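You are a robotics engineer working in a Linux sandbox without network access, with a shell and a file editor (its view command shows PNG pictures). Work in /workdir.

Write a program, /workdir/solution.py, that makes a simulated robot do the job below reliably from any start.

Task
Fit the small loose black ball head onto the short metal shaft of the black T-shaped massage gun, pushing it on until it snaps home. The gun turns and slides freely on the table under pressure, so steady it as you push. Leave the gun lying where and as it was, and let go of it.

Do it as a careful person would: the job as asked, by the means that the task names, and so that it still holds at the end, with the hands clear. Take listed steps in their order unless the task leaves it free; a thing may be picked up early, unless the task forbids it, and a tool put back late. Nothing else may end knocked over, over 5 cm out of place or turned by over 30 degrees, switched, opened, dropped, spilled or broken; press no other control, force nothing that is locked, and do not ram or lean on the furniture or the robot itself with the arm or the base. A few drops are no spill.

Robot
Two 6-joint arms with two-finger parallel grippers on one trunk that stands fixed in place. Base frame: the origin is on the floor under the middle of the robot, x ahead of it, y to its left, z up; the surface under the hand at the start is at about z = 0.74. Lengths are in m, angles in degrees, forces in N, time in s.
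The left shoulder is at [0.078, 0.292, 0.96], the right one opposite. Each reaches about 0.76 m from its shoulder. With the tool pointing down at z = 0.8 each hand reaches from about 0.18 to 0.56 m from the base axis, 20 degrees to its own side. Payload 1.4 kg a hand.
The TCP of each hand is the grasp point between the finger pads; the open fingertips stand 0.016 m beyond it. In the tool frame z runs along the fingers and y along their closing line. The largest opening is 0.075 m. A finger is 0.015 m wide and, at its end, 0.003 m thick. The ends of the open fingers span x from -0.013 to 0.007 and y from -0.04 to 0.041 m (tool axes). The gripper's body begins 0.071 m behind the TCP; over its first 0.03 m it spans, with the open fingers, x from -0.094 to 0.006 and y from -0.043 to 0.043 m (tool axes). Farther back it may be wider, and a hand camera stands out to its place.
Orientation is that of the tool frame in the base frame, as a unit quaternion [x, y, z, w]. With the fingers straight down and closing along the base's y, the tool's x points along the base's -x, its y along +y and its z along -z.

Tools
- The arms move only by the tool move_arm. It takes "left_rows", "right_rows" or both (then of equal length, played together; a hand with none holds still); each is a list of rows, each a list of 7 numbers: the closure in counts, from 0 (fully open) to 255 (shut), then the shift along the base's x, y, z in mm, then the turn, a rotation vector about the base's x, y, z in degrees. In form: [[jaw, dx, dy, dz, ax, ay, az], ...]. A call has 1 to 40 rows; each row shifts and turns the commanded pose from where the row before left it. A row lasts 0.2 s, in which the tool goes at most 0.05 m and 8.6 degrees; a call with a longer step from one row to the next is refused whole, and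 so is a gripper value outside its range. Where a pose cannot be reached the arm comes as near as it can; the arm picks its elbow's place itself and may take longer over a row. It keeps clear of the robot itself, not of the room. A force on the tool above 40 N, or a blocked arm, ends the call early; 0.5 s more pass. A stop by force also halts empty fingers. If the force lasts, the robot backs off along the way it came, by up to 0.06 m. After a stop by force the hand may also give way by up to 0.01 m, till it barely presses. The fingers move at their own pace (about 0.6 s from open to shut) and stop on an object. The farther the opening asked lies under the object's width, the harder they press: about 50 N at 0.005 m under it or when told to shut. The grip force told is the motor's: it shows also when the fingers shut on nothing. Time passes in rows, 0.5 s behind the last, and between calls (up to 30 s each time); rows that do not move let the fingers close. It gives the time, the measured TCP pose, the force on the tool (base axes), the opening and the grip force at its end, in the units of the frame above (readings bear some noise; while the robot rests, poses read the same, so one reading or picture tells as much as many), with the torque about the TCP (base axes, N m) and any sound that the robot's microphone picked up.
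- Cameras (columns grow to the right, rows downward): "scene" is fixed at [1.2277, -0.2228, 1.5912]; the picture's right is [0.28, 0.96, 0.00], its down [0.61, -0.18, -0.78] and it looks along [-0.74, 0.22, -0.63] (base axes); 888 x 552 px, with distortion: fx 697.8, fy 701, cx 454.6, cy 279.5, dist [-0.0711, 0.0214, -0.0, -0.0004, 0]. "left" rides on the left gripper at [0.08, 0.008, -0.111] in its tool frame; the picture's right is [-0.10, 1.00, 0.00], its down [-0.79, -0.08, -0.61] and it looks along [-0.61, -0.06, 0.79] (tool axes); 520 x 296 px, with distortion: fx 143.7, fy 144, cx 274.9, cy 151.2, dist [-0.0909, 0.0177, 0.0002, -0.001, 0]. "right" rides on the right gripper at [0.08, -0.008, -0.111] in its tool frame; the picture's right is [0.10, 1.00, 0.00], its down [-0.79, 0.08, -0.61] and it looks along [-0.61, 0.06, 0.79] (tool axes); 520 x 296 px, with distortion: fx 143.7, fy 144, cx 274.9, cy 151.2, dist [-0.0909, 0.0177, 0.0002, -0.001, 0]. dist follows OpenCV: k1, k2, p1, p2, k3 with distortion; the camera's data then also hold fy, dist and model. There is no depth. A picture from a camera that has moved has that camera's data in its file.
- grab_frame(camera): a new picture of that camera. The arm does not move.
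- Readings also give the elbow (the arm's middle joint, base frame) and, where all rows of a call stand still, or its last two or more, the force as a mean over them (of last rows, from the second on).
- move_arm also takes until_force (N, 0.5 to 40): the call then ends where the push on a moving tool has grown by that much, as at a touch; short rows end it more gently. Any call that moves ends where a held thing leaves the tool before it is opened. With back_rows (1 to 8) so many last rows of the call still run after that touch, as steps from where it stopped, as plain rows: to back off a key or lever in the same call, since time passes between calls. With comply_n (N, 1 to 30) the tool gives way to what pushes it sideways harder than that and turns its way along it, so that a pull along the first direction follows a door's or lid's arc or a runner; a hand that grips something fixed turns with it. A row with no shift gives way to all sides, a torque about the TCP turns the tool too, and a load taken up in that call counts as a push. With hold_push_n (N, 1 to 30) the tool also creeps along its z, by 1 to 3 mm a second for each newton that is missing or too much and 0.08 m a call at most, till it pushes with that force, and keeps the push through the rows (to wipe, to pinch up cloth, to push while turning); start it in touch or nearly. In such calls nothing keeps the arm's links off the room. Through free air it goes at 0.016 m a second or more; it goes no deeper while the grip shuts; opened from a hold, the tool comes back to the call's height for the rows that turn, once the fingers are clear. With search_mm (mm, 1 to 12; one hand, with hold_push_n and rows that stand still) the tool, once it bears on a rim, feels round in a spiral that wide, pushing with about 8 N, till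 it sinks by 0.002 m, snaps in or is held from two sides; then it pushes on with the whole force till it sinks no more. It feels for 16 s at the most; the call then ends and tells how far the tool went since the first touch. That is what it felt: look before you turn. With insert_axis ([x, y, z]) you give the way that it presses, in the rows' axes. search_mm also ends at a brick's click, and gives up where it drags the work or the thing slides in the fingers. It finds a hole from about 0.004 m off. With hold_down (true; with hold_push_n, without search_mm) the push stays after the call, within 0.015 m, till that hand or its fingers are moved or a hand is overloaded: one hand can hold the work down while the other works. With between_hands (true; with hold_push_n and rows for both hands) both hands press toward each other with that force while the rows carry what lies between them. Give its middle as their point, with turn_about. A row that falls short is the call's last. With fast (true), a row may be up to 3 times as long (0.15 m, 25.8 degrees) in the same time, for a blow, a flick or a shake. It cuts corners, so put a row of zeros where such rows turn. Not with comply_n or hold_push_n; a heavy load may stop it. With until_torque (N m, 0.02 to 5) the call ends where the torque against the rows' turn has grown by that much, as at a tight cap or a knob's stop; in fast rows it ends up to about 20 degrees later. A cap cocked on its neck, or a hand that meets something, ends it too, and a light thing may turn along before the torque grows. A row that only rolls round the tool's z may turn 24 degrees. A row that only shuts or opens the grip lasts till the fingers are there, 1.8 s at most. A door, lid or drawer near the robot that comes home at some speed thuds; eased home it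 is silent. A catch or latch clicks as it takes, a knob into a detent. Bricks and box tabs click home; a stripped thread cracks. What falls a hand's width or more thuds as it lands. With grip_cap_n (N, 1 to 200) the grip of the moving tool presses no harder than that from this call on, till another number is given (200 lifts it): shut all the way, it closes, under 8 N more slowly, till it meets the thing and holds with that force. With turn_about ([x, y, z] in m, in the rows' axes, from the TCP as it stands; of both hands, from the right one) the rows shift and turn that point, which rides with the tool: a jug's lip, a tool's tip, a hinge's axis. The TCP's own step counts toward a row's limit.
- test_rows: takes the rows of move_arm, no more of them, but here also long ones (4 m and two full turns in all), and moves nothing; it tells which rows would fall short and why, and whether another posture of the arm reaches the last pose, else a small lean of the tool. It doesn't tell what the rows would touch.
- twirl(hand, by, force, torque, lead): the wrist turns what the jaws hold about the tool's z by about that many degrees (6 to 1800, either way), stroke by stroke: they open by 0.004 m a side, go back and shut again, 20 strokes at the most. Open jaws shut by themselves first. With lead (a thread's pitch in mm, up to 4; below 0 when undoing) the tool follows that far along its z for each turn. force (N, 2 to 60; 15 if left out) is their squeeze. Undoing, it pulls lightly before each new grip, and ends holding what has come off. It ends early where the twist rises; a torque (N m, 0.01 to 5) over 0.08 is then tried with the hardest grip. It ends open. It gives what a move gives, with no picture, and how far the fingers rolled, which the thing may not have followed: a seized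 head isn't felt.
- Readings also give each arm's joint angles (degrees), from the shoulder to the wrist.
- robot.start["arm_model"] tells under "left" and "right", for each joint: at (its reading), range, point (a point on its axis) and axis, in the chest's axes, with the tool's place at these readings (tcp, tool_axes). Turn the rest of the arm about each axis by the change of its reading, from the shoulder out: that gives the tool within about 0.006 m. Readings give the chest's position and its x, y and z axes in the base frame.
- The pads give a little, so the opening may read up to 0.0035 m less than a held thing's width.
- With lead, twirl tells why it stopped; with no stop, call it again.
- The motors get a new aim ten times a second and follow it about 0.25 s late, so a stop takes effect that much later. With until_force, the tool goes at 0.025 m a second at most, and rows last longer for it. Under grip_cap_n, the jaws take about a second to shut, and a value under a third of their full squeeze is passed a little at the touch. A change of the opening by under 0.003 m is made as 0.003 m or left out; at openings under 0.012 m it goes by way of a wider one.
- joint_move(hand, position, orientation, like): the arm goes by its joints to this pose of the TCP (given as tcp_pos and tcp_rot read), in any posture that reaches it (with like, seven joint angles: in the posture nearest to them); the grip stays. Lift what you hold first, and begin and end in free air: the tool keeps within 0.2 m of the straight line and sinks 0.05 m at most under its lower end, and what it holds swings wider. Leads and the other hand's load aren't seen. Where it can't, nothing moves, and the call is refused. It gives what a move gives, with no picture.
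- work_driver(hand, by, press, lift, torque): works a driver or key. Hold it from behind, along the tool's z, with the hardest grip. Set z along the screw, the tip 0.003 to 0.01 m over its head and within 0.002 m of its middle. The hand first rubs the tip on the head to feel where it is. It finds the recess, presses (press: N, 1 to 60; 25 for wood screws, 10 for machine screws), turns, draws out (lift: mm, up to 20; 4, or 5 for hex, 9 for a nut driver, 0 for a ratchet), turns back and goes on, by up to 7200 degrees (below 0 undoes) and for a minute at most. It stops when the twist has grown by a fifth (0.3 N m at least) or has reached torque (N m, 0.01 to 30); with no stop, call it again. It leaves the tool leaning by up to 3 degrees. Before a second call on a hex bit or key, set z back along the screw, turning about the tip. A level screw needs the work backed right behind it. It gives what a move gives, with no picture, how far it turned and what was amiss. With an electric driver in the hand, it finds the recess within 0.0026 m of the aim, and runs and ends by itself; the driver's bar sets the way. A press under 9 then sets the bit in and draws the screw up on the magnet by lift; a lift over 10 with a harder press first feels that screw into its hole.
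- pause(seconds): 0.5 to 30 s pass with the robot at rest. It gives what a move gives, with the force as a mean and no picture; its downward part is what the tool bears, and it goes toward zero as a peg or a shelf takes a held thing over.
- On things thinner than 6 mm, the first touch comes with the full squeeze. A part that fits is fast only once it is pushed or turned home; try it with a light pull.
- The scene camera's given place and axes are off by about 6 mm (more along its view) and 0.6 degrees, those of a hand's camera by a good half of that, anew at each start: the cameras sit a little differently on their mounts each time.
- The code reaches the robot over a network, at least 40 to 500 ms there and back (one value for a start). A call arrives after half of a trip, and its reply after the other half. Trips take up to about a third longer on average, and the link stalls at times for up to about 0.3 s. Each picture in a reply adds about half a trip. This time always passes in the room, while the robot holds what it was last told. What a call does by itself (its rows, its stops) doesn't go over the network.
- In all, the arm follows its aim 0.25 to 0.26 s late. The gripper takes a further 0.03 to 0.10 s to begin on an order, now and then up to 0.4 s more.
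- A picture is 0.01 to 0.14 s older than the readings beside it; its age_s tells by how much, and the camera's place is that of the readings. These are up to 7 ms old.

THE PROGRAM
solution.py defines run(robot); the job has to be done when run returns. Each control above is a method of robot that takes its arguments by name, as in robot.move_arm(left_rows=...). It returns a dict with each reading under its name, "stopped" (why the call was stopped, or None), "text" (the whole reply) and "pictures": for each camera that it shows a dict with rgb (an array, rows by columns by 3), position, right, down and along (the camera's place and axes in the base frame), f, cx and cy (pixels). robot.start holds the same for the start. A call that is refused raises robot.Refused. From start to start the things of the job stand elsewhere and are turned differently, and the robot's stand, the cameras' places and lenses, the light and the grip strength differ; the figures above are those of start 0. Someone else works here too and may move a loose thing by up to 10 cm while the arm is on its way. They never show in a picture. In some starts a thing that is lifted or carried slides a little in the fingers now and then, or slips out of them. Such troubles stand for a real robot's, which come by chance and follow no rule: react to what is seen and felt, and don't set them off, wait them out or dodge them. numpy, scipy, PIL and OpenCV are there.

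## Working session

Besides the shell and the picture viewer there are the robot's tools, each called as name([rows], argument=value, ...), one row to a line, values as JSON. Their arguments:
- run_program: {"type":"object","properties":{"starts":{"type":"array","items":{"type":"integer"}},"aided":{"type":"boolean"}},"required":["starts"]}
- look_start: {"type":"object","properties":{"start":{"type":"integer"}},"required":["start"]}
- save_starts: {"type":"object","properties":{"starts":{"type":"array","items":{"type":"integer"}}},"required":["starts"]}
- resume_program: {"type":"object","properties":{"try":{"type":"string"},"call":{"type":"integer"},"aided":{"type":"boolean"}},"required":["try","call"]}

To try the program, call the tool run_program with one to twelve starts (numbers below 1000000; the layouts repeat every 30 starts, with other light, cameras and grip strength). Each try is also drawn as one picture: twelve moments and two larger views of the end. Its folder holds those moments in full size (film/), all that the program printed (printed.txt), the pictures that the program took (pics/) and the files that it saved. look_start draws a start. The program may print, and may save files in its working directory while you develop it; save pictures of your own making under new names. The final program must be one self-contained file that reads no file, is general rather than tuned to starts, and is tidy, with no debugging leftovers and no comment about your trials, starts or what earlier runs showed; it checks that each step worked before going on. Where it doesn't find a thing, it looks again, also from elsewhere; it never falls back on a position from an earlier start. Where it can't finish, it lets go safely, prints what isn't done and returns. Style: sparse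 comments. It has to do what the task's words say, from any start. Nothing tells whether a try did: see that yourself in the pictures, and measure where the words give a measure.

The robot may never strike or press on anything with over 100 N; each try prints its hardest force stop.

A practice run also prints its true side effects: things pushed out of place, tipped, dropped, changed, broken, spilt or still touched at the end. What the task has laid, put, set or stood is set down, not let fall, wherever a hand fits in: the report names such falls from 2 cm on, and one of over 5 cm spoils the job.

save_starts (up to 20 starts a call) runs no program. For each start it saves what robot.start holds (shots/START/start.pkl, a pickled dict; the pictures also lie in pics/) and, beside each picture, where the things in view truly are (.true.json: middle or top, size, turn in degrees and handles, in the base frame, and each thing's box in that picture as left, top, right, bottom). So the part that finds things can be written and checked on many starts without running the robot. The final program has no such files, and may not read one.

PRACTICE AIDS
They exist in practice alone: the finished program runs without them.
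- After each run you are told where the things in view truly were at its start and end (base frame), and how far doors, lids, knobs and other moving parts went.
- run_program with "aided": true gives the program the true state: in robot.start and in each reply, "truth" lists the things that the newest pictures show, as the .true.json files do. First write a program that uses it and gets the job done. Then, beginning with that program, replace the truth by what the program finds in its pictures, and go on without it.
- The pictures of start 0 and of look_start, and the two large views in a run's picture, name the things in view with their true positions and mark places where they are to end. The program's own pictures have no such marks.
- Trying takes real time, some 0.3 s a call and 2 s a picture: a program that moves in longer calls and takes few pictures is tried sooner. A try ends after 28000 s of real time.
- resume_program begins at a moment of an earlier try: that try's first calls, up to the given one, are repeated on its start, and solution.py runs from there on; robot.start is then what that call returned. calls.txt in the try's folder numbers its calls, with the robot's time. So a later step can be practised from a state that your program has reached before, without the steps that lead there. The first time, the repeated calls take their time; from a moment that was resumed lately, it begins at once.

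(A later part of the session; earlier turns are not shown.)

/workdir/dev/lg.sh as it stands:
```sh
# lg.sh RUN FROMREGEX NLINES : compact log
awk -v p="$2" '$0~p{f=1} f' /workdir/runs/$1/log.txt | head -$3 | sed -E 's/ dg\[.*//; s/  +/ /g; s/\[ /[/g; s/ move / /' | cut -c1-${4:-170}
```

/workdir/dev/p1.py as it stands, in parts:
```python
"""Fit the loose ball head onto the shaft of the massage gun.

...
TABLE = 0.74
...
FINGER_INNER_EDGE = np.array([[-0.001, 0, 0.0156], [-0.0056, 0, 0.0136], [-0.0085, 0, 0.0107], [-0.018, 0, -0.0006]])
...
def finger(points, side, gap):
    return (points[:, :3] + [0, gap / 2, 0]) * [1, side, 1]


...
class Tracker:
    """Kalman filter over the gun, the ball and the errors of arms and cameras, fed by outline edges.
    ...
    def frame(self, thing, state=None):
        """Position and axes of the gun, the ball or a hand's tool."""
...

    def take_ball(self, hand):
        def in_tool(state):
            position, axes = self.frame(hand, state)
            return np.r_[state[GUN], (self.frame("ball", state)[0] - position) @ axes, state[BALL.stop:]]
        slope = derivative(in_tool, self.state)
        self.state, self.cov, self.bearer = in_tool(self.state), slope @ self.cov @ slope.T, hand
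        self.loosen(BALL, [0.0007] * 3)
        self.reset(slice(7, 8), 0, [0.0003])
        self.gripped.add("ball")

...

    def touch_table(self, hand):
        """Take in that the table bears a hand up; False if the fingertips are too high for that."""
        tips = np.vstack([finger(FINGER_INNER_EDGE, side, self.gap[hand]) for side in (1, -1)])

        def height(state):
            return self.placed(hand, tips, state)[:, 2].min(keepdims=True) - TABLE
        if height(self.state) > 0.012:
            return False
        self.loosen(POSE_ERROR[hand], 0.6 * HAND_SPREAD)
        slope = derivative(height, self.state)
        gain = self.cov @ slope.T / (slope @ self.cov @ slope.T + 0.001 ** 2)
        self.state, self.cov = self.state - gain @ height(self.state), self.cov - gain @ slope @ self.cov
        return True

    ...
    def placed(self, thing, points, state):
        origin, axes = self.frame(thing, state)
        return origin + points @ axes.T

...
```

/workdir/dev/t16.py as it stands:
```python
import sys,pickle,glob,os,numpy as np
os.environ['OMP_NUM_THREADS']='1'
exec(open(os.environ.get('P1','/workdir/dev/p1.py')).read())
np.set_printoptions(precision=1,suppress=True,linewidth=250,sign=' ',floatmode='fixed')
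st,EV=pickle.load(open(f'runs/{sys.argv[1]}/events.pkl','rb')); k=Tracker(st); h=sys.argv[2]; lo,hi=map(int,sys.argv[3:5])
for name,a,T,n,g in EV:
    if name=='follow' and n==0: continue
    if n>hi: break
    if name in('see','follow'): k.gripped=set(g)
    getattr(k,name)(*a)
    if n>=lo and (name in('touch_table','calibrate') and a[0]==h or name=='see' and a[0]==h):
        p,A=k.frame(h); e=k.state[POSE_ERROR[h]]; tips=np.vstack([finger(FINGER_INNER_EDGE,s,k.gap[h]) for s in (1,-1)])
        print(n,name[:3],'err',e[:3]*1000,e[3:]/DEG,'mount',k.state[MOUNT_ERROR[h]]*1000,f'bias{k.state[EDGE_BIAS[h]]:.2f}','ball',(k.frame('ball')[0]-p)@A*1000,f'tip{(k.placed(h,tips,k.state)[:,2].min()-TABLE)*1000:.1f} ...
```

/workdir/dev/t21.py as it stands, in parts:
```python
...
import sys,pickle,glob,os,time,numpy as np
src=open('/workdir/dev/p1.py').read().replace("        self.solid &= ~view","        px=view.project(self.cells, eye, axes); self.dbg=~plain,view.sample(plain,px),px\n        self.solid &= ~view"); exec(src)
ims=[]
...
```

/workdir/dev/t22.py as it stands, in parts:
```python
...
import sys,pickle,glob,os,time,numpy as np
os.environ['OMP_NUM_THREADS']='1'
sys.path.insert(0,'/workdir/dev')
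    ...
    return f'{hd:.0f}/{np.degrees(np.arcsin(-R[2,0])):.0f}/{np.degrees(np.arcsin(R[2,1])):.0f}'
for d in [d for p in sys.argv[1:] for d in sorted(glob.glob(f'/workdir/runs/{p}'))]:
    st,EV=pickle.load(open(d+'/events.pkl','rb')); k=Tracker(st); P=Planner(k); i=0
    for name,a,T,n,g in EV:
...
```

```bash
cd /workdir; sed -i 's/e=k.state\[POSE_ERROR\[h\]\]/e=k.pose_error(h,k.state)/' dev/t16.py dev/t7.py; python dev/t16.py 046_start59 right 0 44 | cut -c1-150; bash dev/lg.sh 046_start103 '# plan' 52 130;  python dev/t16.py 046_start103 left 6 40 | cut -c1-150
```

```text
0 cal err [-0.0 -0.0  0.0] [-0.0  0.0  0.0] mount [-0.2  1.1  1.7] bias0.12 ball [-97.6 116.0 939.2] tip183.0
0 see err [-2.5 -7.7  1.4] [-2.0  1.3 -3.2] mount [-0.1  1.1  1.1] bias-0.01 ball [-100.9   20.8  182.9] tip183.1
4 see err [-8.0  0.5  0.4] [ 1.9  2.4 -2.6] mount [-0.1  1.1  0.9] bias-0.05 ball [  28.7  232.0  284.3] tip273.1
7 see err [ -2.0 -10.0   1.2] [-1.1  3.2 -3.3] mount [-0.1  1.1  1.0] bias-0.02 ball [-5.8 -6.3 76.2] tip71.8
9 see err [ -1.8 -10.3   0.5] [-1.2  3.2 -3.3] mount [-0.1  1.1  1.0] bias-0.02 ball [-15.8  -7.2  64.1] tip61.2
11 see err [ -1.3 -11.0   0.5] [-1.1  3.5 -3.3] mount [-0.1  1.1  1.1] bias-0.01 ball [-8.8 -5.4 37.8] tip34.0
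13 see err [ -1.4 -11.2   0.1] [-0.9  3.7 -3.3] mount [-0.1  1.1  1.1] bias-0.00 ball [-5.0  0.2 19.0] tip14.2
22 see err [ -1.9 -11.1  -0.2] [-0.7  3.7 -3.3] mount [-0.1  1.1  1.1] bias-0.00 ball [-1.0  0.6  8.0] tip4.0
28 see err [ -5.9 -12.5  -0.2] [-0.8  3.7 -3.2] mount [-0.1  1.1  1.1] bias-0.01 ball [-1.3  5.5  9.5] tip5.7
37 see err [ -6.5 -12.5  -0.3] [-0.7  3.7 -3.2] mount [-0.1  1.1  1.1] bias-0.01 ball [-1.1  1.9  8.5] tip4.7
41 see err [ -6.3 -12.4  -0.3] [-0.7  3.7 -3.2] mount [-0.1  1.1  1.1] bias-0.01 ball [-0.8 -0.6  8.0] tip4.3
44 see err [ -2.9 -10.5  -0.3] [-0.9  2.7 -3.3] mount [-0.1  1.1  1.1] bias-0.00 ball [-1.4  0.0  8.8] tip56.3
# plan 1.70 carrier left hold [-60. -45.] 90/-30/0 fit 156/15/0 pick 60/15/0 1.9s
# close_in left ball [-1. 0. 8.5] [2. 0.7 1.6]
 6 20.1 l19 p[371.9 -104.9 827. ] F[-6. 7.8 -0.1] g75.0 true[152.5 79.8 -6. ] t0 
L 7 left hs c3 b100/100 l100/100 est[153.8 77.7 -7.1] true[152.5 79.8 -6. ] tilt0/1
 8 22.9 l6 p[371.1 -119.2 800.2] F[-1.5 2.4 1.5] g75.0 true[152.5 79.8 -6. ] t0 
 9 24.5 l4 p[367. -114.1 791.4] F[-4.1 5.4 0.2] g75.0 true[152.5 79.8 -6. ] t0 
L 10 left hs c2 b100/100 l100/100 est[153.8 77.7 -7.1] true[152.5 79.8 -6. ] tilt0/1
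 11 26.9 l4 p[366.7 -116.5 793.2] F[-0.6 1.9 -0.5] g75.0 true[152.5 79.8 -6. ] t0 
L 12 left hs c0 b100/100 l100/100 est[153.8 77.7 -7.1] true[152.5 79.8 -6. ] tilt0/1
 13 29.5 l5 p[369.8 -121.4 786. ] F[0.6 0.2 1.7] g75.0 true[152.5 79.8 -6. ] t0 
 14 31.1 l4 p[366. -116.4 773.8] F[-0.5 1.6 1.1] g75.0 true[152.5 79.8 -6. ] t0 
 15 32.8 l4 p[366. -116.9 774.4] F[-4.8 6.8 0.3] g75.0 true[152.5 79.8 -6. ] t0 
L 16 left hs c0 b100/100 l100/100 est[153.8 77.7 -7.1] true[152.5 79.8 -6. ] tilt0/1
 17 35.3 l4 p[366.8 -117.3 775.3] F[-4.7 6. 0.4] g75.0 true[152.5 79.8 -6. ] t0 
L 18 left hs c1 b100/100 l100/100 est[153.8 77.7 -7.1] true[152.5 79.8 -6. ] tilt0/1
 19 37.3 l1 p[367.1 -117.3 775.4] F[0.1 -0.3 -0.1] g53.0 true[152.5 79.8 -6. ] t0 
 20 38.9 l4 p[366.9 -116.4 767.4] F[-0.2 0.7 0.5] g53.0 true[152.5 79.8 -6. ] t0 
L 21 left hs c0 b100/100 est[153.8 77.7 -7.1] true[152.5 79.8 -6. ] tilt0/1
 22 41.3 l4 p[368.8 -118.6 767.8] F[1. -1.1 -0.2] g53.0 true[152.5 79.8 -6. ] t0 
 23 42.9 l4 p[367.4 -116.3 767.1] F[-2.3 3.1 -0.2] g53.0 true[152.5 79.8 -6. ] t0 
L 24 left hs c0 b100/100 est[153.8 77.7 -7.1] true[152.5 79.8 -6. ] tilt0/1
 25 45.3 l4 p[369.5 -117.8 770.1] F[-2.7 2.9 0. ] g53.0 true[152.5 79.8 -6. ] t0 
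 26 47.0 l4 p[368.6 -117.3 769. ] F[-2.7 3.1 0.6] g53.0 true[152.5 79.8 -6. ] t0 
L 27 left hs c0 b100/100 est[153.8 77.7 -7.1] true[152.5 79.8 -6. ] tilt0/1
 28 49.0 l1 p[368.8 -116.9 767.1] F[1.5 -1.8 0.2] g40.0 true[152.5 79.8 -6. ] t0 
L 29 left hs c0 b85/85 est[153.8 77.7 -7.1] true[152.5 79.8 -6. ] tilt0/1
 30 50.9 l1 p[368.3 -116.6 765.7] F[3. -4.1 0. ] g25.0 true[152. 78.5 -6. ] t5 
 31 52.8 l5 p[365.7 -113.3 814.8] F[-3.7 5.2 -1.5] g25.0 true[150.2 75.4 43. ] t6 
L 32 left hs c1 b46/46 est[152.3 74.4 43.2] true[150.2 75.4 44. ] tilt6/1
# hold_gun
# locate gun
L 33 scene ss c1 g95/100 b17/17 est[151.5 74.1 43.1] true[151.1 75.8 44. ] tilt6/1
# plan 1.62 carrier left hold [-60. -45.] 90/-30/0 fit 156/15/1 pick 60/15/1 0.5s
# close_in right gun [0. 0. 6.] [2.5 1.5 2.5]
 34 60.5 l24 p[419.8 233.4 972.3] F[4. -1.3 1.5] g25.0 true[-176.4 -26. 206. ] t6 
 35 66.9 r28 p[344.2 137.3 829. ] F[-2.3 -6.9 0.5] g75.0 true[-112.4 -63.8 206. ] t6 
L 36 right sh c6 g56/80 r52/52 est[-111.2 -57.3 203.9] true[-112.4 -63.8 206. ] tilt6/1
 37 69.1 r1 p[344.4 137.3 829.1] F[-2.7 -7.1 0.2] g75.0 true[-112.4 -63.8 206. ] t6 
# locate gun
L 38 scene sh c2 g41/45 est[-114.5 -58.3 203.9] true[-112.4 -63.8 206. ] tilt6/1
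## trouble in hold_gun no posture lets both hands work on the gun
# back_off
 39 71.4 l1 p[419.4 233.7 972.3] F[3.3 -0.9 0.8] g25.0 true[-113.3 -64.2 206. ] t6 
 40 72.4 r1 p[344.6 137.3 829. ] F[-2.5 -6.8 0.6] g75.0 true[-113.3 -64.2 206. ] t6 
# hold_gun
# locate gun
L 41 scene sh c0 g41/45 est[-114.6 -58.4 203.9] true[-113.3 -64.2 206. ] tilt6/1
## trouble in hold_gun no posture lets both hands work on the gun
# back_off
 42 74.7 l1 p[419.4 233.7 972.3] F[3. -0.7 0.3] g25.0 true[-113.3 -64.2 206. ] t6 
 43 75.8 r1 p[345.1 137.2 829. ] F[-2.2 -6. 0.7] g75.0 true[-113.3 -64.2 206. ] t6 
# hold_gun
7 see err [ 1.3  9.1 -2.7] [ 1.0  1.1  1.4] mount [ 0.5 -0.2 -1.5] bias-0.15 ball [  2.5   3.5  69.9] tip67.9
10 see err [ 2.0 10.0 -4.1] [ 0.5  1.5  1.4] mount [ 0.5 -0.2 -1.6] bias-0.15 ball [  2.7   3.0  32.5] tip31.7
12 see err [ 1.9  9.9 -4.2] [ 0.6  1.5  1.4] mount [ 0.5 -0.2 -1.7] bias-0.15 ball [  5.1   2.1  33.5] tip33.5
16 see err [ 1.9 10.0 -4.4] [ 0.5  1.5  1.4] mount [ 0.5 -0.2 -1.7] bias-0.14 ball [  0.7   2.5  15.4] tip15.1
18 see err [ 1.4  9.4 -4.3] [ 0.5  1.5  1.4] mount [ 0.5 -0.2 -1.8] bias-0.14 ball [  1.4   1.6  16.2] tip16.2
21 see err [ 0.9  9.3 -4.7] [ 0.6  1.5  1.4] mount [ 0.5 -0.2 -1.8] bias-0.14 ball [-0.9  2.1  8.3] tip7.9
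24 see err [ 0.9  9.2 -4.9] [ 0.6  1.5  1.4] mount [ 0.5 -0.2 -1.8] bias-0.14 ball [-1.3  1.8  7.8] tip7.4
27 see err [ 0.5  8.9 -4.8] [ 0.6  1.5  1.4] mount [ 0.5 -0.2 -1.8] bias-0.14 ball [-0.2  0.3  9.4] tip9.1
29 see err [ 0.4  8.8 -4.7] [ 0.6  1.5  1.4] mount [ 0.5 -0.2 -1.8] bias-0.14 ball [-0.9  0.7  7.6] tip7.2
32 see err [ 0.7  8.7 -4.2] [ 0.5  1.5  1.4] mount [ 0.5 -0.2 -1.8] bias-0.14 ball [-2.1  0.0  6.9] tip56.5
```

```bash
cd /workdir; cat > dev/t23.py <<'E'
"""t23.py RUNGLOB : the pick: posture, believed clearance, shifts in the tool frame while the jaws narrow, ball motion"""
import sys,pickle,glob,os,numpy as np
os.environ['OMP_NUM_THREADS']='1'
exec(open(os.environ.get('P1','/workdir/dev/p1.py')).read())
np.set_printoptions(precision=1,suppress=True,linewidth=250,sign=' ',floatmode='fixed')
for d in [d for p in sys.argv[1:] for d in sorted(glob.glob(f'/workdir/runs/{p}'))]:
    st,EV=pickle.load(open(d+'/events.pkl','rb')); k=Tracker(st); h=[a[0] for name,a,*_ in EV if name=='take_ball']
    if not h: continue
    h=h[0]; o=[]; b0=None; low=99
    for name,a,T,n,g in EV:
        if name=='follow' and n==0 or name=='touch_table': continue
        if name=='take_ball': break
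        p0,g0=k.read[h][0],k.gap[h]; R=k.frame(h)[1]; rel=(k.frame('ball')[0]-k.frame(h)[0])@R*1000
        tip=(k.placed(h,np.vstack([finger(FINGER_INNER_EDGE,s,k.gap[h]) for s in (1,-1)]),k.state)[:,2].min()-TABLE)*1000; low=min(low,tip); F=k.force[h][2]
        getattr(k,name)(*a)
        if name=='follow' and g0-k.gap[h]>.005 and g0<.06:
            b=T['ball head']; o.append(f"| g{g0*1000:.0f} tip{tip:4.1f} F{F:4.1f} rel{rel} d{(k.read[h][0]-p0)@R*1000} t{b['tilt']:2d}")
    print(os.path.basename(d)[1:].replace('start',''),h[0],f'{np.degrees(np.arcsin(-R[2,0])):3.0f}/{np.degrees(np.arcsin(R[2,1])):2.0f} low{low:4.1f}',*o)
E
(python dev/t23.py '042*' '043*' > /tmp/a.txt & python dev/t23.py '044*' '046*' > /tmp/b.txt; wait); cat /tmp/a.txt /tmp/b.txt | cut -c1-175
```

```text
42_33 r -30/ 0 low 8.0 | g53 tip 8.7 F 1.4 rel[-2.0 -0.9  8.7] d[-0.9  0.1 -0.3] t 0 | g40 tip 8.0 F 1.4 rel[-1.6  0.2  8.0] d[-0.7  0.1 -0.1] t 2
42_34 r -25/ 0 low 5.6 | g53 tip 7.9 F 1.2 rel[ 0.3  0.6  8.5] d[ 0.4 -0.3 -0.3] t 0 | g40 tip 8.4 F 0.4 rel[ 0.1  0.8  9.0] d[-0.5  0.4  0.1] t 1
42_37 r  10/-0 low 6.6 | g53 tip 8.0 F 2.2 rel[-1.0  0.2  8.7] d[ 0.5  0.8  0.6] t 0 | g40 tip 6.6 F-0.1 rel[-1.2  0.2  7.2] d[-0.2 -1.0 -0.7] t 4
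42_42 r -20/ 0 low 6.3 | g53 tip 7.7 F 0.4 rel[-0.2  0.8  8.2] d[-0.6 -0.9 -0.3] t 0 | g40 tip 8.0 F 0.8 rel[-0.4  0.7  8.4] d[-0.5 -0.2 -0.0] t 2
42_43 l  14/-8 low 4.3 | g53 tip 4.3 F 1.5 rel[-0.5 -0.9  8.6] d[ 0.1  1.4  0.9] t 0 | g40 tip 5.8 F 0.4 rel[-2.0  0.8  9.2] d[-0.2  0.6 -0.1] t 3
42_44 r -28/ 7 low 3.1 | g53 tip 3.6 F 2.6 rel[-1.1  1.1  6.8] d[-0.6  0.2 -0.0] t 0 | g40 tip 6.2 F 0.4 rel[-1.5 -0.2  8.5] d[-0.9 -0.0 -0.1] t 2
43_46 l -35/ 1 low 7.9 | g53 tip 9.8 F 3.0 rel[-1.0  0.5 10.6] d[-0.5  0.1  1.6] t 0 | g40 tip10.5 F 1.6 rel[-2.1  0.5 11.2] d[-0.1 -0.3  1.4] t 6
43_49 r -30/-1 low 7.7 | g53 tip 9.9 F 2.4 rel[-2.4 -0.4  9.8] d[-1.1  0.2  0.1] t 0 | g40 tip 7.7 F-0.5 rel[-1.0 -0.5  8.1] d[-0.4  0.2 -0.3] t 1
43_50 l -30/-7 low 4.4 | g53 tip 4.4 F-0.2 rel[-0.6 -0.7  8.0] d[ 0.0 -0.8  0.2] t 0 | g40 tip 4.9 F 1.7 rel[-0.5 -0.7  7.7] d[ 0.6 -0.8  0.3] t 2
43_51 r -28/ 1 low 6.6 | g53 tip 7.6 F 0.5 rel[ 1.6  0.7  9.3] d[ 0.0 -0.1 -0.1] t 0 | g40 tip 6.6 F-1.5 rel[-0.5 -0.4  7.3] d[-0.5 -1.6  0.3] t 1
43_53 l -31/-1 low 7.4 | g53 tip 7.7 F 2.0 rel[-2.4  0.7  7.5] d[-0.1  0.6  0.1] t 0 | g40 tip 7.8 F 0.7 rel[-2.5  0.6  7.5] d[-0.6  0.7 -0.1] t 3
43_54 r -31/ 1 low 5.3 | g53 tip 7.3 F 0.6 rel[ 0.2 -0.0  8.6] d[-1.0 -1.5  1.7] t 0 | g40 tip10.6 F-0.5 rel[-1.8 -0.3 11.2] d[-0.7  0.3 -0.3] t 1
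43_55 l -30/ 0 low 6.5 | g53 tip 9.8 F 2.3 rel[-4.0 -0.6  8.7] d[ 0.7  0.1  0.8] t 0 | g40 tip 8.0 F 1.1 rel[-0.2  0.3  8.9] d[ 0.1  0.6  0.7] t 1
43_57 r -23/ 2 low 6.3 | g53 tip 7.1 F 1.3 rel[-0.1 -0.3  8.2] d[-0.7 -0.4  0.6] t 0 | g40 tip 6.3 F 2.6 rel[ 0.3  0.3  7.3] d[-0.4  0.3  0.0] t 1
44_48 l -29/ 1 low 5.3 | g53 tip 8.4 F-1.3 rel[-2.1 -0.3  8.2] d[-3.0 -2.4  1.8] t 0 | g40 tip 9.1 F 0.5 rel[-1.5 -0.3  9.2] d[-2.6 -1.9  1.7] t 1
44_52 r -26/ 6 low 3.8 | g53 tip 8.5 F 0.7 rel[  0.5   0.2  12.7] d[-1.3 -1.6  1.2] t132 | g40 tip 9.2 F 1.3 rel[-1.7  0.8 11.7] d[-0.4  0.4 -0.6] t131
44_56 l  17/-11 low 3.6 | g53 tip 3.6 F 1.1 rel[ 0.2 -0.1  8.5] d[ 1.0  0.5 -0.6] t 0 | g40 tip 5.0 F 0.8 rel[-0.3 -0.5  8.8] d[-0.9 -0.4  0.7] t 1
44_58 r -28/ 0 low 7.5 | g53 tip 8.0 F 0.8 rel[ 0.1  0.2  8.7] d[-0.3  0.4  0.3] t 0 | g40 tip 7.6 F 1.5 rel[ 0.2  0.2  8.4] d[-0.2  0.3  0.1] t 4
44_59 r -32/-6 low 9.8 | g53 tip15.2 F-0.1 rel[-4.9 -0.1 16.6] d[-2.0  1.0  0.1] t 0 | g40 tip13.0 F 0.7 rel[-3.7 -0.4 15.7] d[-0.8 -0.6  0.5] t 1
44_87 r -29/ 1 low 6.2 | g53 tip 7.7 F 1.1 rel[ 0.8 -1.1  9.5] d[-0.8 -0.0  0.6] t 0 | g40 tip 7.6 F 0.4 rel[-0.4 -0.2  8.6] d[-0.1 -0.2 -0.4] t 1
46_100 l -20/ 0 low 5.5 | g53 tip 9.0 F 1.4 rel[-1.8  0.0  9.0] d[-0.2  1.1  3.6] t 0 | g40 tip 8.0 F 0.6 rel[-1.6 -0.4  8.1] d[ 0.7 -0.8  0.1] t 1
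46_101 l -26/ 1 low 5.0 | g53 tip 6.2 F-0.5 rel[ 0.7  0.3  7.6] d[ 0.7  0.8  0.8] t 0 | g40 tip 8.0 F 0.5 rel[-0.2  0.6  9.0] d[ 1.1  1.1  0.6] t 3
46_102 r   6/-1 low 6.3 | g53 tip 7.0 F 1.0 rel[ 0.2  0.0  7.9] d[-0.4 -0.2  0.2] t 0 | g40 tip 7.2 F 1.5 rel[ 0.2  0.7  8.0] d[ 0.9  0.6  0.2] t 3
46_103 l  15/ 1 low 7.2 | g53 tip 9.1 F 0.4 rel[-0.2  0.3  9.4] d[ 0.5  0.6  1.8] t 0 | g40 tip 7.2 F 0.3 rel[-0.9  0.7  7.6] d[-0.0  0.4  1.3] t 5
46_104 r -13/ 1 low 6.4 | g53 tip 7.1 F 0.5 rel[ 2.5 -0.5  8.9] d[ 0.3 -0.2  0.3] t 0 | g40 tip 6.4 F 1.2 rel[ 0.0  0.1  7.5] d[-0.4 -0.1  0.0] t 1
46_52 r -27/ 7 low 4.7 | g53 tip 4.7 F 1.4 rel[-1.6  0.2  7.9] d[-0.2 -0.4  0.0] t 0 | g40 tip 5.1 F 0.6 rel[-1.8  0.6  7.2] d[-0.5  0.3 -0.4] t 2
46_58 r -24/ 1 low 7.3 | g53 tip 7.3 F 0.7 rel[ 0.6  0.4  8.6] d[ 0.4 -0.0  0.1] t 0 | g40 tip 7.5 F 1.4 rel[ 0.5  0.5  8.7] d[-0.1  0.6  0.0] t 3
46_59 r -15/ 9 low 3.9 | g53 tip 4.0 F 2.2 rel[-1.0  0.6  8.0] d[-1.1  9.2 -0.3] t52 | g40 tip 4.3 F 2.1 rel[-0.8 -0.6  8.0] d[ 0.1 -1.1 -0.1] t55
```

```bash
cd /workdir; wc -l dev/p1.py dev/p2.py dev/p3.py; cat dev/p3.py
```

```text
  667 dev/p1.py
  209 dev/p2.py
  505 dev/p3.py
 1381 total


# ---------------------------------------------------------------- doing

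SHUT = 255
BALL_SLACK, GUN_SLACK = np.array([0.002, 0.0007, 0.0016]), np.array([0.0025, 0.0015, 0.0025])
# Stages of lowering a hand: height over the grasp, multiple of the slack, opening.
GUN_STAGES = ((HOVER, 8, OPEN), (0.03, 4, OPEN), (0, 1, OPEN))
BALL_STAGES = (*GUN_STAGES[:2], (0.01, 3, OPEN), (0, 1.5, 0.053), (0, 1, 0.04))
# Small corrections spare the shoulder, whose friction is the greatest.
NIMBLE = np.array([1, 0, 1, 1, 1, 0.2])
# Forces up to these may be the joints' friction alone.
FRICTION = np.array([16, 16, 5.5])
# Loads on the ball, toward the gun and down: to feel whether the shaft has caught it, and to push it home.
FEELS = ((3, 0), (3, 5), (-6, 0))
PUSHES = ((4, 5), (7, 11), (7, 17), (7, 22), (6, 27), (5, 32))
# Where to aim beside the shaft (mm) and how to tip the ball (about x and y in degrees), one attempt after another.
ATTEMPTS = [(0, 0, 0), (2.5, 0, 0), (-2.5, 0, 0), (0, 20, 0), (0, -20, 0), (0, 10, 18), (0, -10, 18), (0, -10, -18), (0, 10, -18),
            (0, 36, 0), (0, -36, 0)]
# Places from which a hand can look at the table, y being to its own side.
LOOKOUTS = np.array([[0.36, 0.3, 1.03], [0.36, 0.06, 1.03], [0.34, 0.14, 0.9]])
EVERY_CAMERA = (*HANDS, "scene")


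def strides(hand, joints):
    """The shifts (mm) and turns (degrees) from each posture to the next."""
    positions, axes = forward(hand, joints)
    return np.c_[1000 * np.diff(positions, axis=0), rotvec(axes[1:] @ np.swapaxes(axes[:-1], 1, 2)) / DEG]


def straying(first, second):
    """How far any end of the gun differs between two poses."""
    return size((on(first, GUN_TIPS)[0] - on(second, GUN_TIPS)[0])[:, :2]).max()


class Arms:
    """Moves and looks, keeping the tracker up to date."""

    def __init__(self, robot):
        self.robot = robot
        self.tracker = Tracker(robot.start)
        self.aim = {hand: self.tracker.joints(hand) for hand in HANDS}
        self.jaw = {hand: 0 for hand in HANDS}
        self.holder, self.snapped = None, False
        pictures = robot.start["pictures"]
        for hand in HANDS:
            self.tracker.calibrate(hand, pictures[hand])
        for camera in ("scene", *HANDS):
            self.tracker.see(camera, pictures[camera])
        self.planner = Planner(self.tracker)
        for camera in EVERY_CAMERA:
            self.planner.clutter.carve(camera, pictures[camera])

    @property
    def gun(self):
        return self.tracker.frame("gun")

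    def listen(self, reply):
        heard = str(reply.get("heard", ""))
        if "snap" in heard or "pop" in heard:
            self.snapped = heard.rfind("snap") > heard.rfind("pop")
        return reply

    def move(self, paths, step=0.03, still=0):
        """Play paths of joint postures, one for each hand named; False if the robot cut them short."""
        corners = {hand: np.vstack([self.aim[hand], path]) for hand, path in paths.items()}
        if not all(np.isfinite(path).all() for path in corners.values()):
            return False
        rows = {hand: [] for hand in paths}
        for leg in range(len(next(iter(corners.values()))) - 1):
            rough = [strides(hand, np.linspace(*path[leg:leg + 2], 11)) for hand, path in corners.items()]
            count = int(max(10 * max(size(steps[:, :3]).max() / 1000 / step, size(steps[:, 3:]).max() / 7) for steps in rough)) + 1
            for hand, path in corners.items():
                rows[hand] += strides(hand, np.linspace(*path[leg:leg + 2], count + 1)).tolist()
        rows = {hand + "_rows": [[self.jaw[hand], *row] for row in steps + [[0] * 6] * still] for hand, steps in rows.items()}
        for first in range(0, len(next(iter(rows.values()))), 40):
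            reply = self.listen(self.robot.move_arm(**{name: steps[first:first + 40] for name, steps in rows.items()}))
            self.tracker.follow(reply)
            short = [hand for hand in paths if reply["stopped"] or any(key.startswith(hand + " hand out of reach") for key in reply)]
            if short:
                self.aim.update({hand: self.tracker.joints(hand) if hand in short else corners[hand][-1] for hand in paths})
                return False
        self.aim.update({hand: path[-1] for hand, path in corners.items()})
        return True

    def set_jaw(self, hand, gap):
        jaw, self.jaw[hand] = self.jaw[hand], int(SHUT * (1 - gap / OPEN))
        if jaw != self.jaw[hand]:
            self.move({hand: self.aim[hand]})

    def shift(self, hand, offset):
        position, axes = forward(hand, self.aim[hand])
        for share in (1, 0.7, 0.4):
            joints = inverse(hand, position + share * offset, axes)
            if joint_margin(joints) > 0:
                return self.move({hand: joints}, 0.015)

    def play(self, moves):
        for hand, path in moves:
            if path is None or not self.move({hand: path[1:]}, 0.02 if hand == self.tracker.carrier else 0.035, 1):
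                raise Trouble(f"the {hand} arm did not get through")

    def travel(self, hand, position, axes, above):
        """Go to a place `above` a tool pose."""
        goal, target = (inverse(hand, position + offset, axes) for offset in (above, 0))
        other = self.tracker.joints(OTHER[hand])
        if not np.isfinite([goal, target]).all():
            raise Trouble(f"a place is out of the {hand} hand's reach")
        if self.holder:
            self.play([(hand, self.planner.way(hand, self.aim[hand], goal, other)[1])])
        else:
            self.play(self.planner.passage(hand, self.aim[hand], goal, self.planner.spheres(hand, np.array([goal, target])), other))

    def step_aside(self, hand, postures, guns):
        """Move a hand clear of these postures of the other arm and these poses of the gun."""
        centres, radii = self.planner.spheres(OTHER[hand], postures)
        taken = np.concatenate([centres, [on(gun, GUN_TIPS)[0] for gun in guns]], 1), np.r_[radii, [0.04] * len(GUN_TIPS)]
        self.play(self.planner.passage(OTHER[hand], postures[0], postures[0], taken, self.tracker.joints(hand))[:-1])

    def flex(self, hand, force):
        """By how much to aim the soft joints beyond where they are for the tool to push with this force."""
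        return self.tracker.levers[hand][:3].T @ force / STIFFNESS

    def eased(self, hand, down):
        """The aim at which a hand presses down with just this force."""
        return self.aim[hand] + self.flex(hand, (self.tracker.force[hand][2] - down) * UP)

    def miss(self, hand, point, target, axes):
        """How far a point of the tool is from its target, and by what angle the tool is off."""
        position, now = self.tracker.frame(hand)
        return target - position - now @ point, size(rotvec(axes @ now.T))

    def within(self, hand, point, target, axes, slack):
        """`slack` holds the tolerated offsets as rows, at right angles to one another."""
        offset, angle = self.miss(hand, point, target, axes)
        return size(slack @ offset / dot(slack, slack)) < 1 and angle < 3.5 * DEG

    def relieve(self, hand):
        """Lift an empty hand that has come down on something."""
        excess = self.tracker.force[hand][2] - FRICTION[2]
        if excess > 0 and self.tracker.touch_table(hand):
            self.shift(hand, (0.003 + 0.001 * excess) * UP)
        elif excess > 3:
            raise Trouble(f"the {hand} hand met something")

    def steer(self, hand, point, target, axes, slack, tries=8):
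        """Bring a point of the tool to a target, correcting by the readings for sag and friction."""
        for again in range(tries):
            if hand != self.tracker.carrier:
                self.relieve(hand)
            offset, angle = self.miss(hand, point, target, axes)
            stuck = again and any(-np.sign(offset) * self.tracker.force[hand] > FRICTION)
            if stuck or self.within(hand, point, target, axes, slack) or (self.snapped and hand == self.tracker.carrier):
                return
            joints = self.tracker.joints(hand)
            if size(offset) > 0.01 or angle > 3.5 * DEG:
                step = inverse(hand, *self.tracker.as_read(hand, target - axes @ point, axes)) - joints
            else:
                step = 0.85 * NIMBLE * (np.linalg.pinv(self.tracker.levers[hand][:3] * NIMBLE) @ offset)
            if not self.move({hand: self.aim[hand] + step}, 0.012, 3):
                raise Trouble(f"the {hand} hand could not get where it had to be")

    def picture(self, camera):
        return self.listen(self.robot.grab_frame(camera=camera))["pictures"][camera]

    def look(self, *cameras):
        """The best that any of these cameras can tell of the gun and of the ball."""
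        reports = [self.tracker.see(camera, self.picture(camera)) for camera in sorted(cameras, key=lambda camera: camera != self.tracker.carrier)]
        return {thing: max((report[thing] for report in reports), key=("hidden", "missing", "seen").index) for thing in LOOSE}

    def go_to_lookout(self, hand, lookout):
        with suppress(Trouble):
            self.travel(hand, lookout * [1, np.sign(ARM_BASE[hand][1]), 1], turn(np.pi) @ tilted(20, 0)[0], 0)

    def survey(self):
        """Look from both sides at what stands around the work."""
        for hand in HANDS:
            self.go_to_lookout(hand, LOOKOUTS[0])
        for camera in EVERY_CAMERA:
            picture = self.picture(camera)
            self.tracker.see(camera, picture)
            self.planner.clutter.carve(camera, picture)

    def locate(self, thing):
        """Find a loose thing, if need be all over the table and from other places."""
        if self.look("scene")[thing] == "seen" or self.look(*HANDS)[thing] == "seen":
            return
        self.tracker.known.discard(thing)
        for lookout, hand in product(LOOKOUTS, [hand for hand in HANDS if hand != self.holder]):
            self.go_to_lookout(hand, lookout)
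            if self.look("scene", hand)[thing] == "seen":
                return
        raise Trouble(f"the {thing} is nowhere to be seen")


class Job(Arms):
    def __init__(self, robot):
        super().__init__(robot)
        self.plan = None
        self.ball_rest = self.held_axes = None  # where the ball lay, and the tool's axes as it took it
        self.gun_rest = None

    def places(self):
        """Where the things that lie loose are."""
        tips = on(self.gun, GUN_TIPS)[0]
        return np.vstack([tips, self.tracker.frame("ball")[0]]) if not self.tracker.carrier else tips

    def line_up(self, hand, point, grasp, slack, height):
        """Steer an open hand to a height over its grasp; tells what its camera made of the things, or None if one was moved."""
        places = self.places()
        for again in range(8):
            target, axes = grasp()
            if again or height < HOVER:
                self.steer(hand, point, target + height * UP, axes, slack[:, None] * axes.T)
            report = self.look(hand)
            if report["gun"] == "missing":
                self.look("scene")
            if size(self.places() - places).max() > 0.02:
                return None
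            target, axes = grasp()
            if self.within(hand, point, target + height * UP, axes, 1.3 * slack[:, None] * axes.T):
                break
        return report

    def close_in(self, hand, thing, point, grasp, slack, stages):
        """Lower an open hand around a loose thing, looking on the way; False if something was moved meanwhile."""
        self.set_jaw(hand, OPEN)
        target, axes = grasp()
        self.travel(hand, target - axes @ point, axes, HOVER * UP)
        for height, wide, gap in stages:
            self.set_jaw(hand, gap)
            report = self.line_up(hand, point, grasp, wide * slack, height)
            if not report or report[thing] == "missing" or (report[thing] == "hidden" and height == HOVER):
                self.set_jaw(hand, OPEN)
                self.shift(hand, (HOVER - height) * UP)
                return False
        return True

    def fetch_ball(self):
        for again in range(6):
            for thing in LOOSE:
                if thing not in self.tracker.known or (again and thing == "ball"):
                    self.locate(thing)
            self.plan = self.planner.plan()
            hand = self.plan["carrier"]
            if self.close_in(hand, "ball", BALL_IN_TOOL, lambda: (self.tracker.frame("ball")[0], self.plan["pick"]), BALL_SLACK, BALL_STAGES):
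                self.ball_rest = self.tracker.frame("ball")[0]
                self.grip_ball(hand)
                self.shift(hand, HOVER * UP)
                self.check_ball()
                self.look(hand)
                return
        raise Trouble("the ball could not be picked up")

    def grip_ball(self, hand):
        self.held_axes = self.tracker.frame(hand)[1]
        self.set_jaw(hand, 0)
        self.tracker.take_ball(hand)
        self.check_ball()

    def has_ball(self):
        return 0.02 < self.tracker.gap[self.tracker.carrier] < 0.033

    def check_ball(self):
        if not self.has_ball():
            raise Trouble("the ball is not in the fingers")

    def hold_gun(self):
        for _ in range(6):
            self.locate("gun")
            self.plan = self.planner.plan([self.tracker.carrier], self.held_axes)
            if self.grip_gun():
                return
        raise Trouble("the gun could not be gripped")

    def grip_gun(self):
        hand, (position, axes) = OTHER[self.plan["carrier"]], self.plan["hold"]
        if not self.close_in(hand, "gun", GUN_IN_TOOL, lambda: on(self.gun, position + axes @ GUN_IN_TOOL, axes), GUN_SLACK, GUN_STAGES):
            return False
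        self.gun_rest, self.plan["place"] = self.gun_rest or self.gun, self.plan["place"] or self.gun
        self.set_jaw(hand, 0)
        self.holder = hand
        self.tracker.gripped.add("gun")
        self.tracker.loosen(GUN, [0.0015, 0.0015, 0.0005, 0.005, 0.01, 0.03])
        self.check_gun()
        self.look(hand)
        return True

    def has_gun(self):
        return 0.03 < self.tracker.gap[self.holder] < 0.047

    def check_gun(self):
        if not self.has_gun():
            raise Trouble("the gun is not in the fingers")

    def slide_gun(self, place, slack):
        """Slide the gripped gun over the table to a pose."""
        hand = self.holder
        for _ in range(6):
            gun, (position, axes) = self.gun, self.tracker.frame(hand)
            if straying(gun, place) < slack:
                return
            grip = (position - gun[0]) @ gun[1], gun[1].T @ axes
            poses = [between(gun, place, share) for share in np.linspace(0, 1, 2 + int(straying(gun, place) / 0.02))]
            path = np.array([inverse(hand, *self.tracker.as_read(hand, *on(pose, *grip))) for pose in poses])
            if joint_margin(path).min() < 0:
                raise Trouble("the gun could not be slid that far")
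            self.step_aside(OTHER[hand], path, poses)
            arrived = self.move({hand: path[1:] + self.aim[hand] - path[0]}, 0.012, 1)
            self.tracker.carry_gun(hand, (position, axes))
            self.check_gun()
            self.look(hand, "scene")
            if not arrived:
                raise Trouble("the gun could not be slid")

    def bring_ball(self, offset, axes, slack, cameras):
        """Steer the ball to an offset from its seat until the cameras agree that it is there."""
        hand = self.tracker.carrier
        for _ in range(4):
            if self.snapped:
                return
            limits = np.array(slack)[:, None] * self.gun[1].T
            self.steer(hand, self.tracker.state[BALL], *on(self.gun, SEAT + offset, axes), limits, 5)
            self.check_ball()
            self.look(*cameras)
            if self.within(hand, self.tracker.state[BALL], *on(self.gun, SEAT + offset, axes), 1.4 * limits):
                return

    def press(self, rest, along, down):
        """From the postures `rest`, press the ball toward the gun and down while the holder bears against it."""
        shaft = self.gun[1][:, 0]
        loads = {self.tracker.carrier: -along * shaft - down * UP,
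                 self.holder: 0.5 * along * shaft - (0.5 * abs(along) + 0.4 * max(down, -2 * down)) * UP}
        self.move({hand: rest[hand] + self.flex(hand, load) for hand, load in loads.items()}, 0.008, 2)
        self.tracker.unsettle(1.4)
        self.check_ball()

    def withstands(self, loads):
        """Put one load after another on the ball; True if it snapped home or stayed on the shaft throughout."""
        rest, stayed = {**self.aim, self.tracker.carrier: self.eased(self.tracker.carrier, 1.5)}, True
        for along, down in loads:
            if stayed and not self.snapped:
                self.press(rest, along, down)
                stayed = self.snapped or self.on_shaft()
        if stayed:
            self.press(rest, 0, 0)
        else:
            self.move({self.holder: rest[self.holder]}, 0.008)
        return stayed

    def on_shaft(self):
        self.look(*HANDS)
        offset = self.tracker.ball_on_gun() - SEAT
        return size(offset[:2]) < 0.0045 and -0.003 < offset[2] < 0.007

    def seek_shaft(self):
        """Offer the ball to the shaft till it snaps home or is caught."""
        for aside, *tip in ATTEMPTS:
            axes = rot(np.r_[tip, 0] * DEG) @ self.plan["fit"]
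            if any(tip) and not self.planner.can_fit(self.tracker.carrier, axes):
                continue
            self.bring_ball([0.01, aside / 1000, 0.001], axes, [0.003, 0.002, 0.0025], EVERY_CAMERA)
            for height in (-0.0015, 0.0025):
                self.bring_ball([0.0007, aside / 1000, height], axes, [0.0018, 0.001, 0.0015], HANDS)
            if self.withstands(FEELS):
                return
            self.check_gun()
        raise Trouble("the ball does not go onto the shaft")

    def regrip_ball(self):
        """Let the caught ball come square on the shaft, and take it again."""
        hand = self.tracker.carrier
        axes = self.tracker.frame(hand)[1]
        self.set_jaw(hand, LOOSE_GAP)
        self.tracker.seat_ball(0.003)
        if self.on_shaft():
            self.line_up(hand, BALL_IN_TOOL, lambda: (self.tracker.frame("ball")[0], axes), BALL_SLACK, 0)
        if not self.on_shaft():
            self.tracker.lose_ball()
            raise Trouble("the ball fell off the shaft")
        self.grip_ball(hand)
        self.plan["fit"] = self.gun[1].T @ self.held_axes

    def fit_ball(self):
        hand = self.tracker.carrier
        target, axes = on(self.gun, SEAT, self.plan["fit"])
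        self.travel(hand, target - axes @ BALL_IN_TOOL, axes, self.gun[1] @ APPROACH)
        self.check_ball()
        self.look(*EVERY_CAMERA)
        self.bring_ball([0.02, 0, 0.022], self.plan["fit"], [0.005] * 3, [hand])
        for _ in range(4):
            self.seek_shaft()
            if not self.snapped:
                self.regrip_ball()
                self.withstands(PUSHES)
            if self.snapped:
                return
        raise Trouble("the ball did not snap home")

    def release_ball(self):
        hand = self.tracker.carrier
        self.set_jaw(hand, LOOSE_GAP)
        if self.snapped:
            self.tracker.seat_ball(0.001)
        else:
            self.tracker.lose_ball()
        away, closing = self.gun[1] @ APPROACH, self.tracker.frame(hand)[1][:, 1]
        self.shift(hand, away - (away @ closing) * closing)
        self.look(*HANDS)

    def release_gun(self):
        hand, self.holder = self.holder, None
        self.set_jaw(hand, OPEN - 0.01)
        self.tracker.gripped.discard("gun")
        self.tracker.settle_gun(0.002)
        position, axes = self.tracker.read[hand]
        with suppress(Trouble):
            self.step_aside(OTHER[hand], inverse(hand, position + 0.04 * UP, axes)[None], [self.gun])
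        self.shift(hand, HOVER * UP)

    def clear_hands(self):
        for hand in HANDS:
            with suppress(Trouble):
                self.step_aside(hand, self.tracker.joints(OTHER[hand])[None], [self.gun])

    def leave_gun(self):
        """Put the gun back as it lay, should it have left that pose, and let go of it."""
        for again in range(3):
            if self.holder or self.grip_gun():
                try:
                    self.slide_gun(self.gun_rest, 0.005)
                finally:
                    self.release_gun()
            self.clear_hands()
            self.locate("gun")
            if straying(self.gun, self.gun_rest) < 0.015:
                return
        raise Trouble("the gun does not lie as it did")

    def check_fit(self):
        if self.look(*EVERY_CAMERA)["ball"] == "missing" or not self.snapped:
            self.tracker.lose_ball()
            popped, self.snapped = not self.snapped, False
            self.locate("ball")
            if popped or size(self.tracker.ball_on_gun() - SEAT) > 0.015:
                raise Trouble("the ball came off again")

    def work(self):
        """Do whatever is still left to do."""
        if not self.snapped:
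            if self.holder:
                self.leave_gun()
            if not self.tracker.carrier:
                self.fetch_ball()
            self.hold_gun()
            self.slide_gun(self.plan["place"], 0.012)
            self.fit_ball()
            self.release_ball()
        self.leave_gun()
        self.check_fit()

    def back_off(self):
        """After trouble: note what has left the fingers and lift the hands that hold nothing down."""
        self.planner.care *= 2
        if self.tracker.carrier and (self.snapped or not self.has_ball()):
            self.release_ball()
        elif self.tracker.bearer == "gun" and not self.snapped:
            self.tracker.lose_ball()
        if self.holder and not self.has_gun():
            self.release_gun()
        for hand in HANDS:
            if hand != self.holder:
                if hand != self.tracker.carrier:
                    self.set_jaw(hand, OPEN)
                self.shift(hand, max(TABLE + 0.08 - self.tracker.read[hand][0][2], 0) * UP)

    def put_ball_back(self):
        hand = self.tracker.carrier
        point = self.tracker.state[BALL].copy()
        self.travel(hand, self.ball_rest - self.held_axes @ point, self.held_axes, HOVER * UP)
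        self.steer(hand, point, self.ball_rest, self.held_axes, 0.002 * np.eye(3))
        self.release_ball()

    def give_up(self):
        if self.holder:
            with suppress(Trouble):
                self.leave_gun()
        if self.tracker.carrier:
            self.put_ball_back()
        self.clear_hands()


def run(robot):
    job, troubles = Job(robot), (Trouble, robot.Refused)
    job.survey()
    for _ in range(5):
        try:
            return job.work()
        except troubles as trouble:
            reason = trouble
            with suppress(*troubles):
                job.back_off()
    with suppress(*troubles):
        job.give_up()
    print(f"Not done: {'the gun is not back in place' if job.snapped else 'the ball head is not fitted'} ({reason}).")
```

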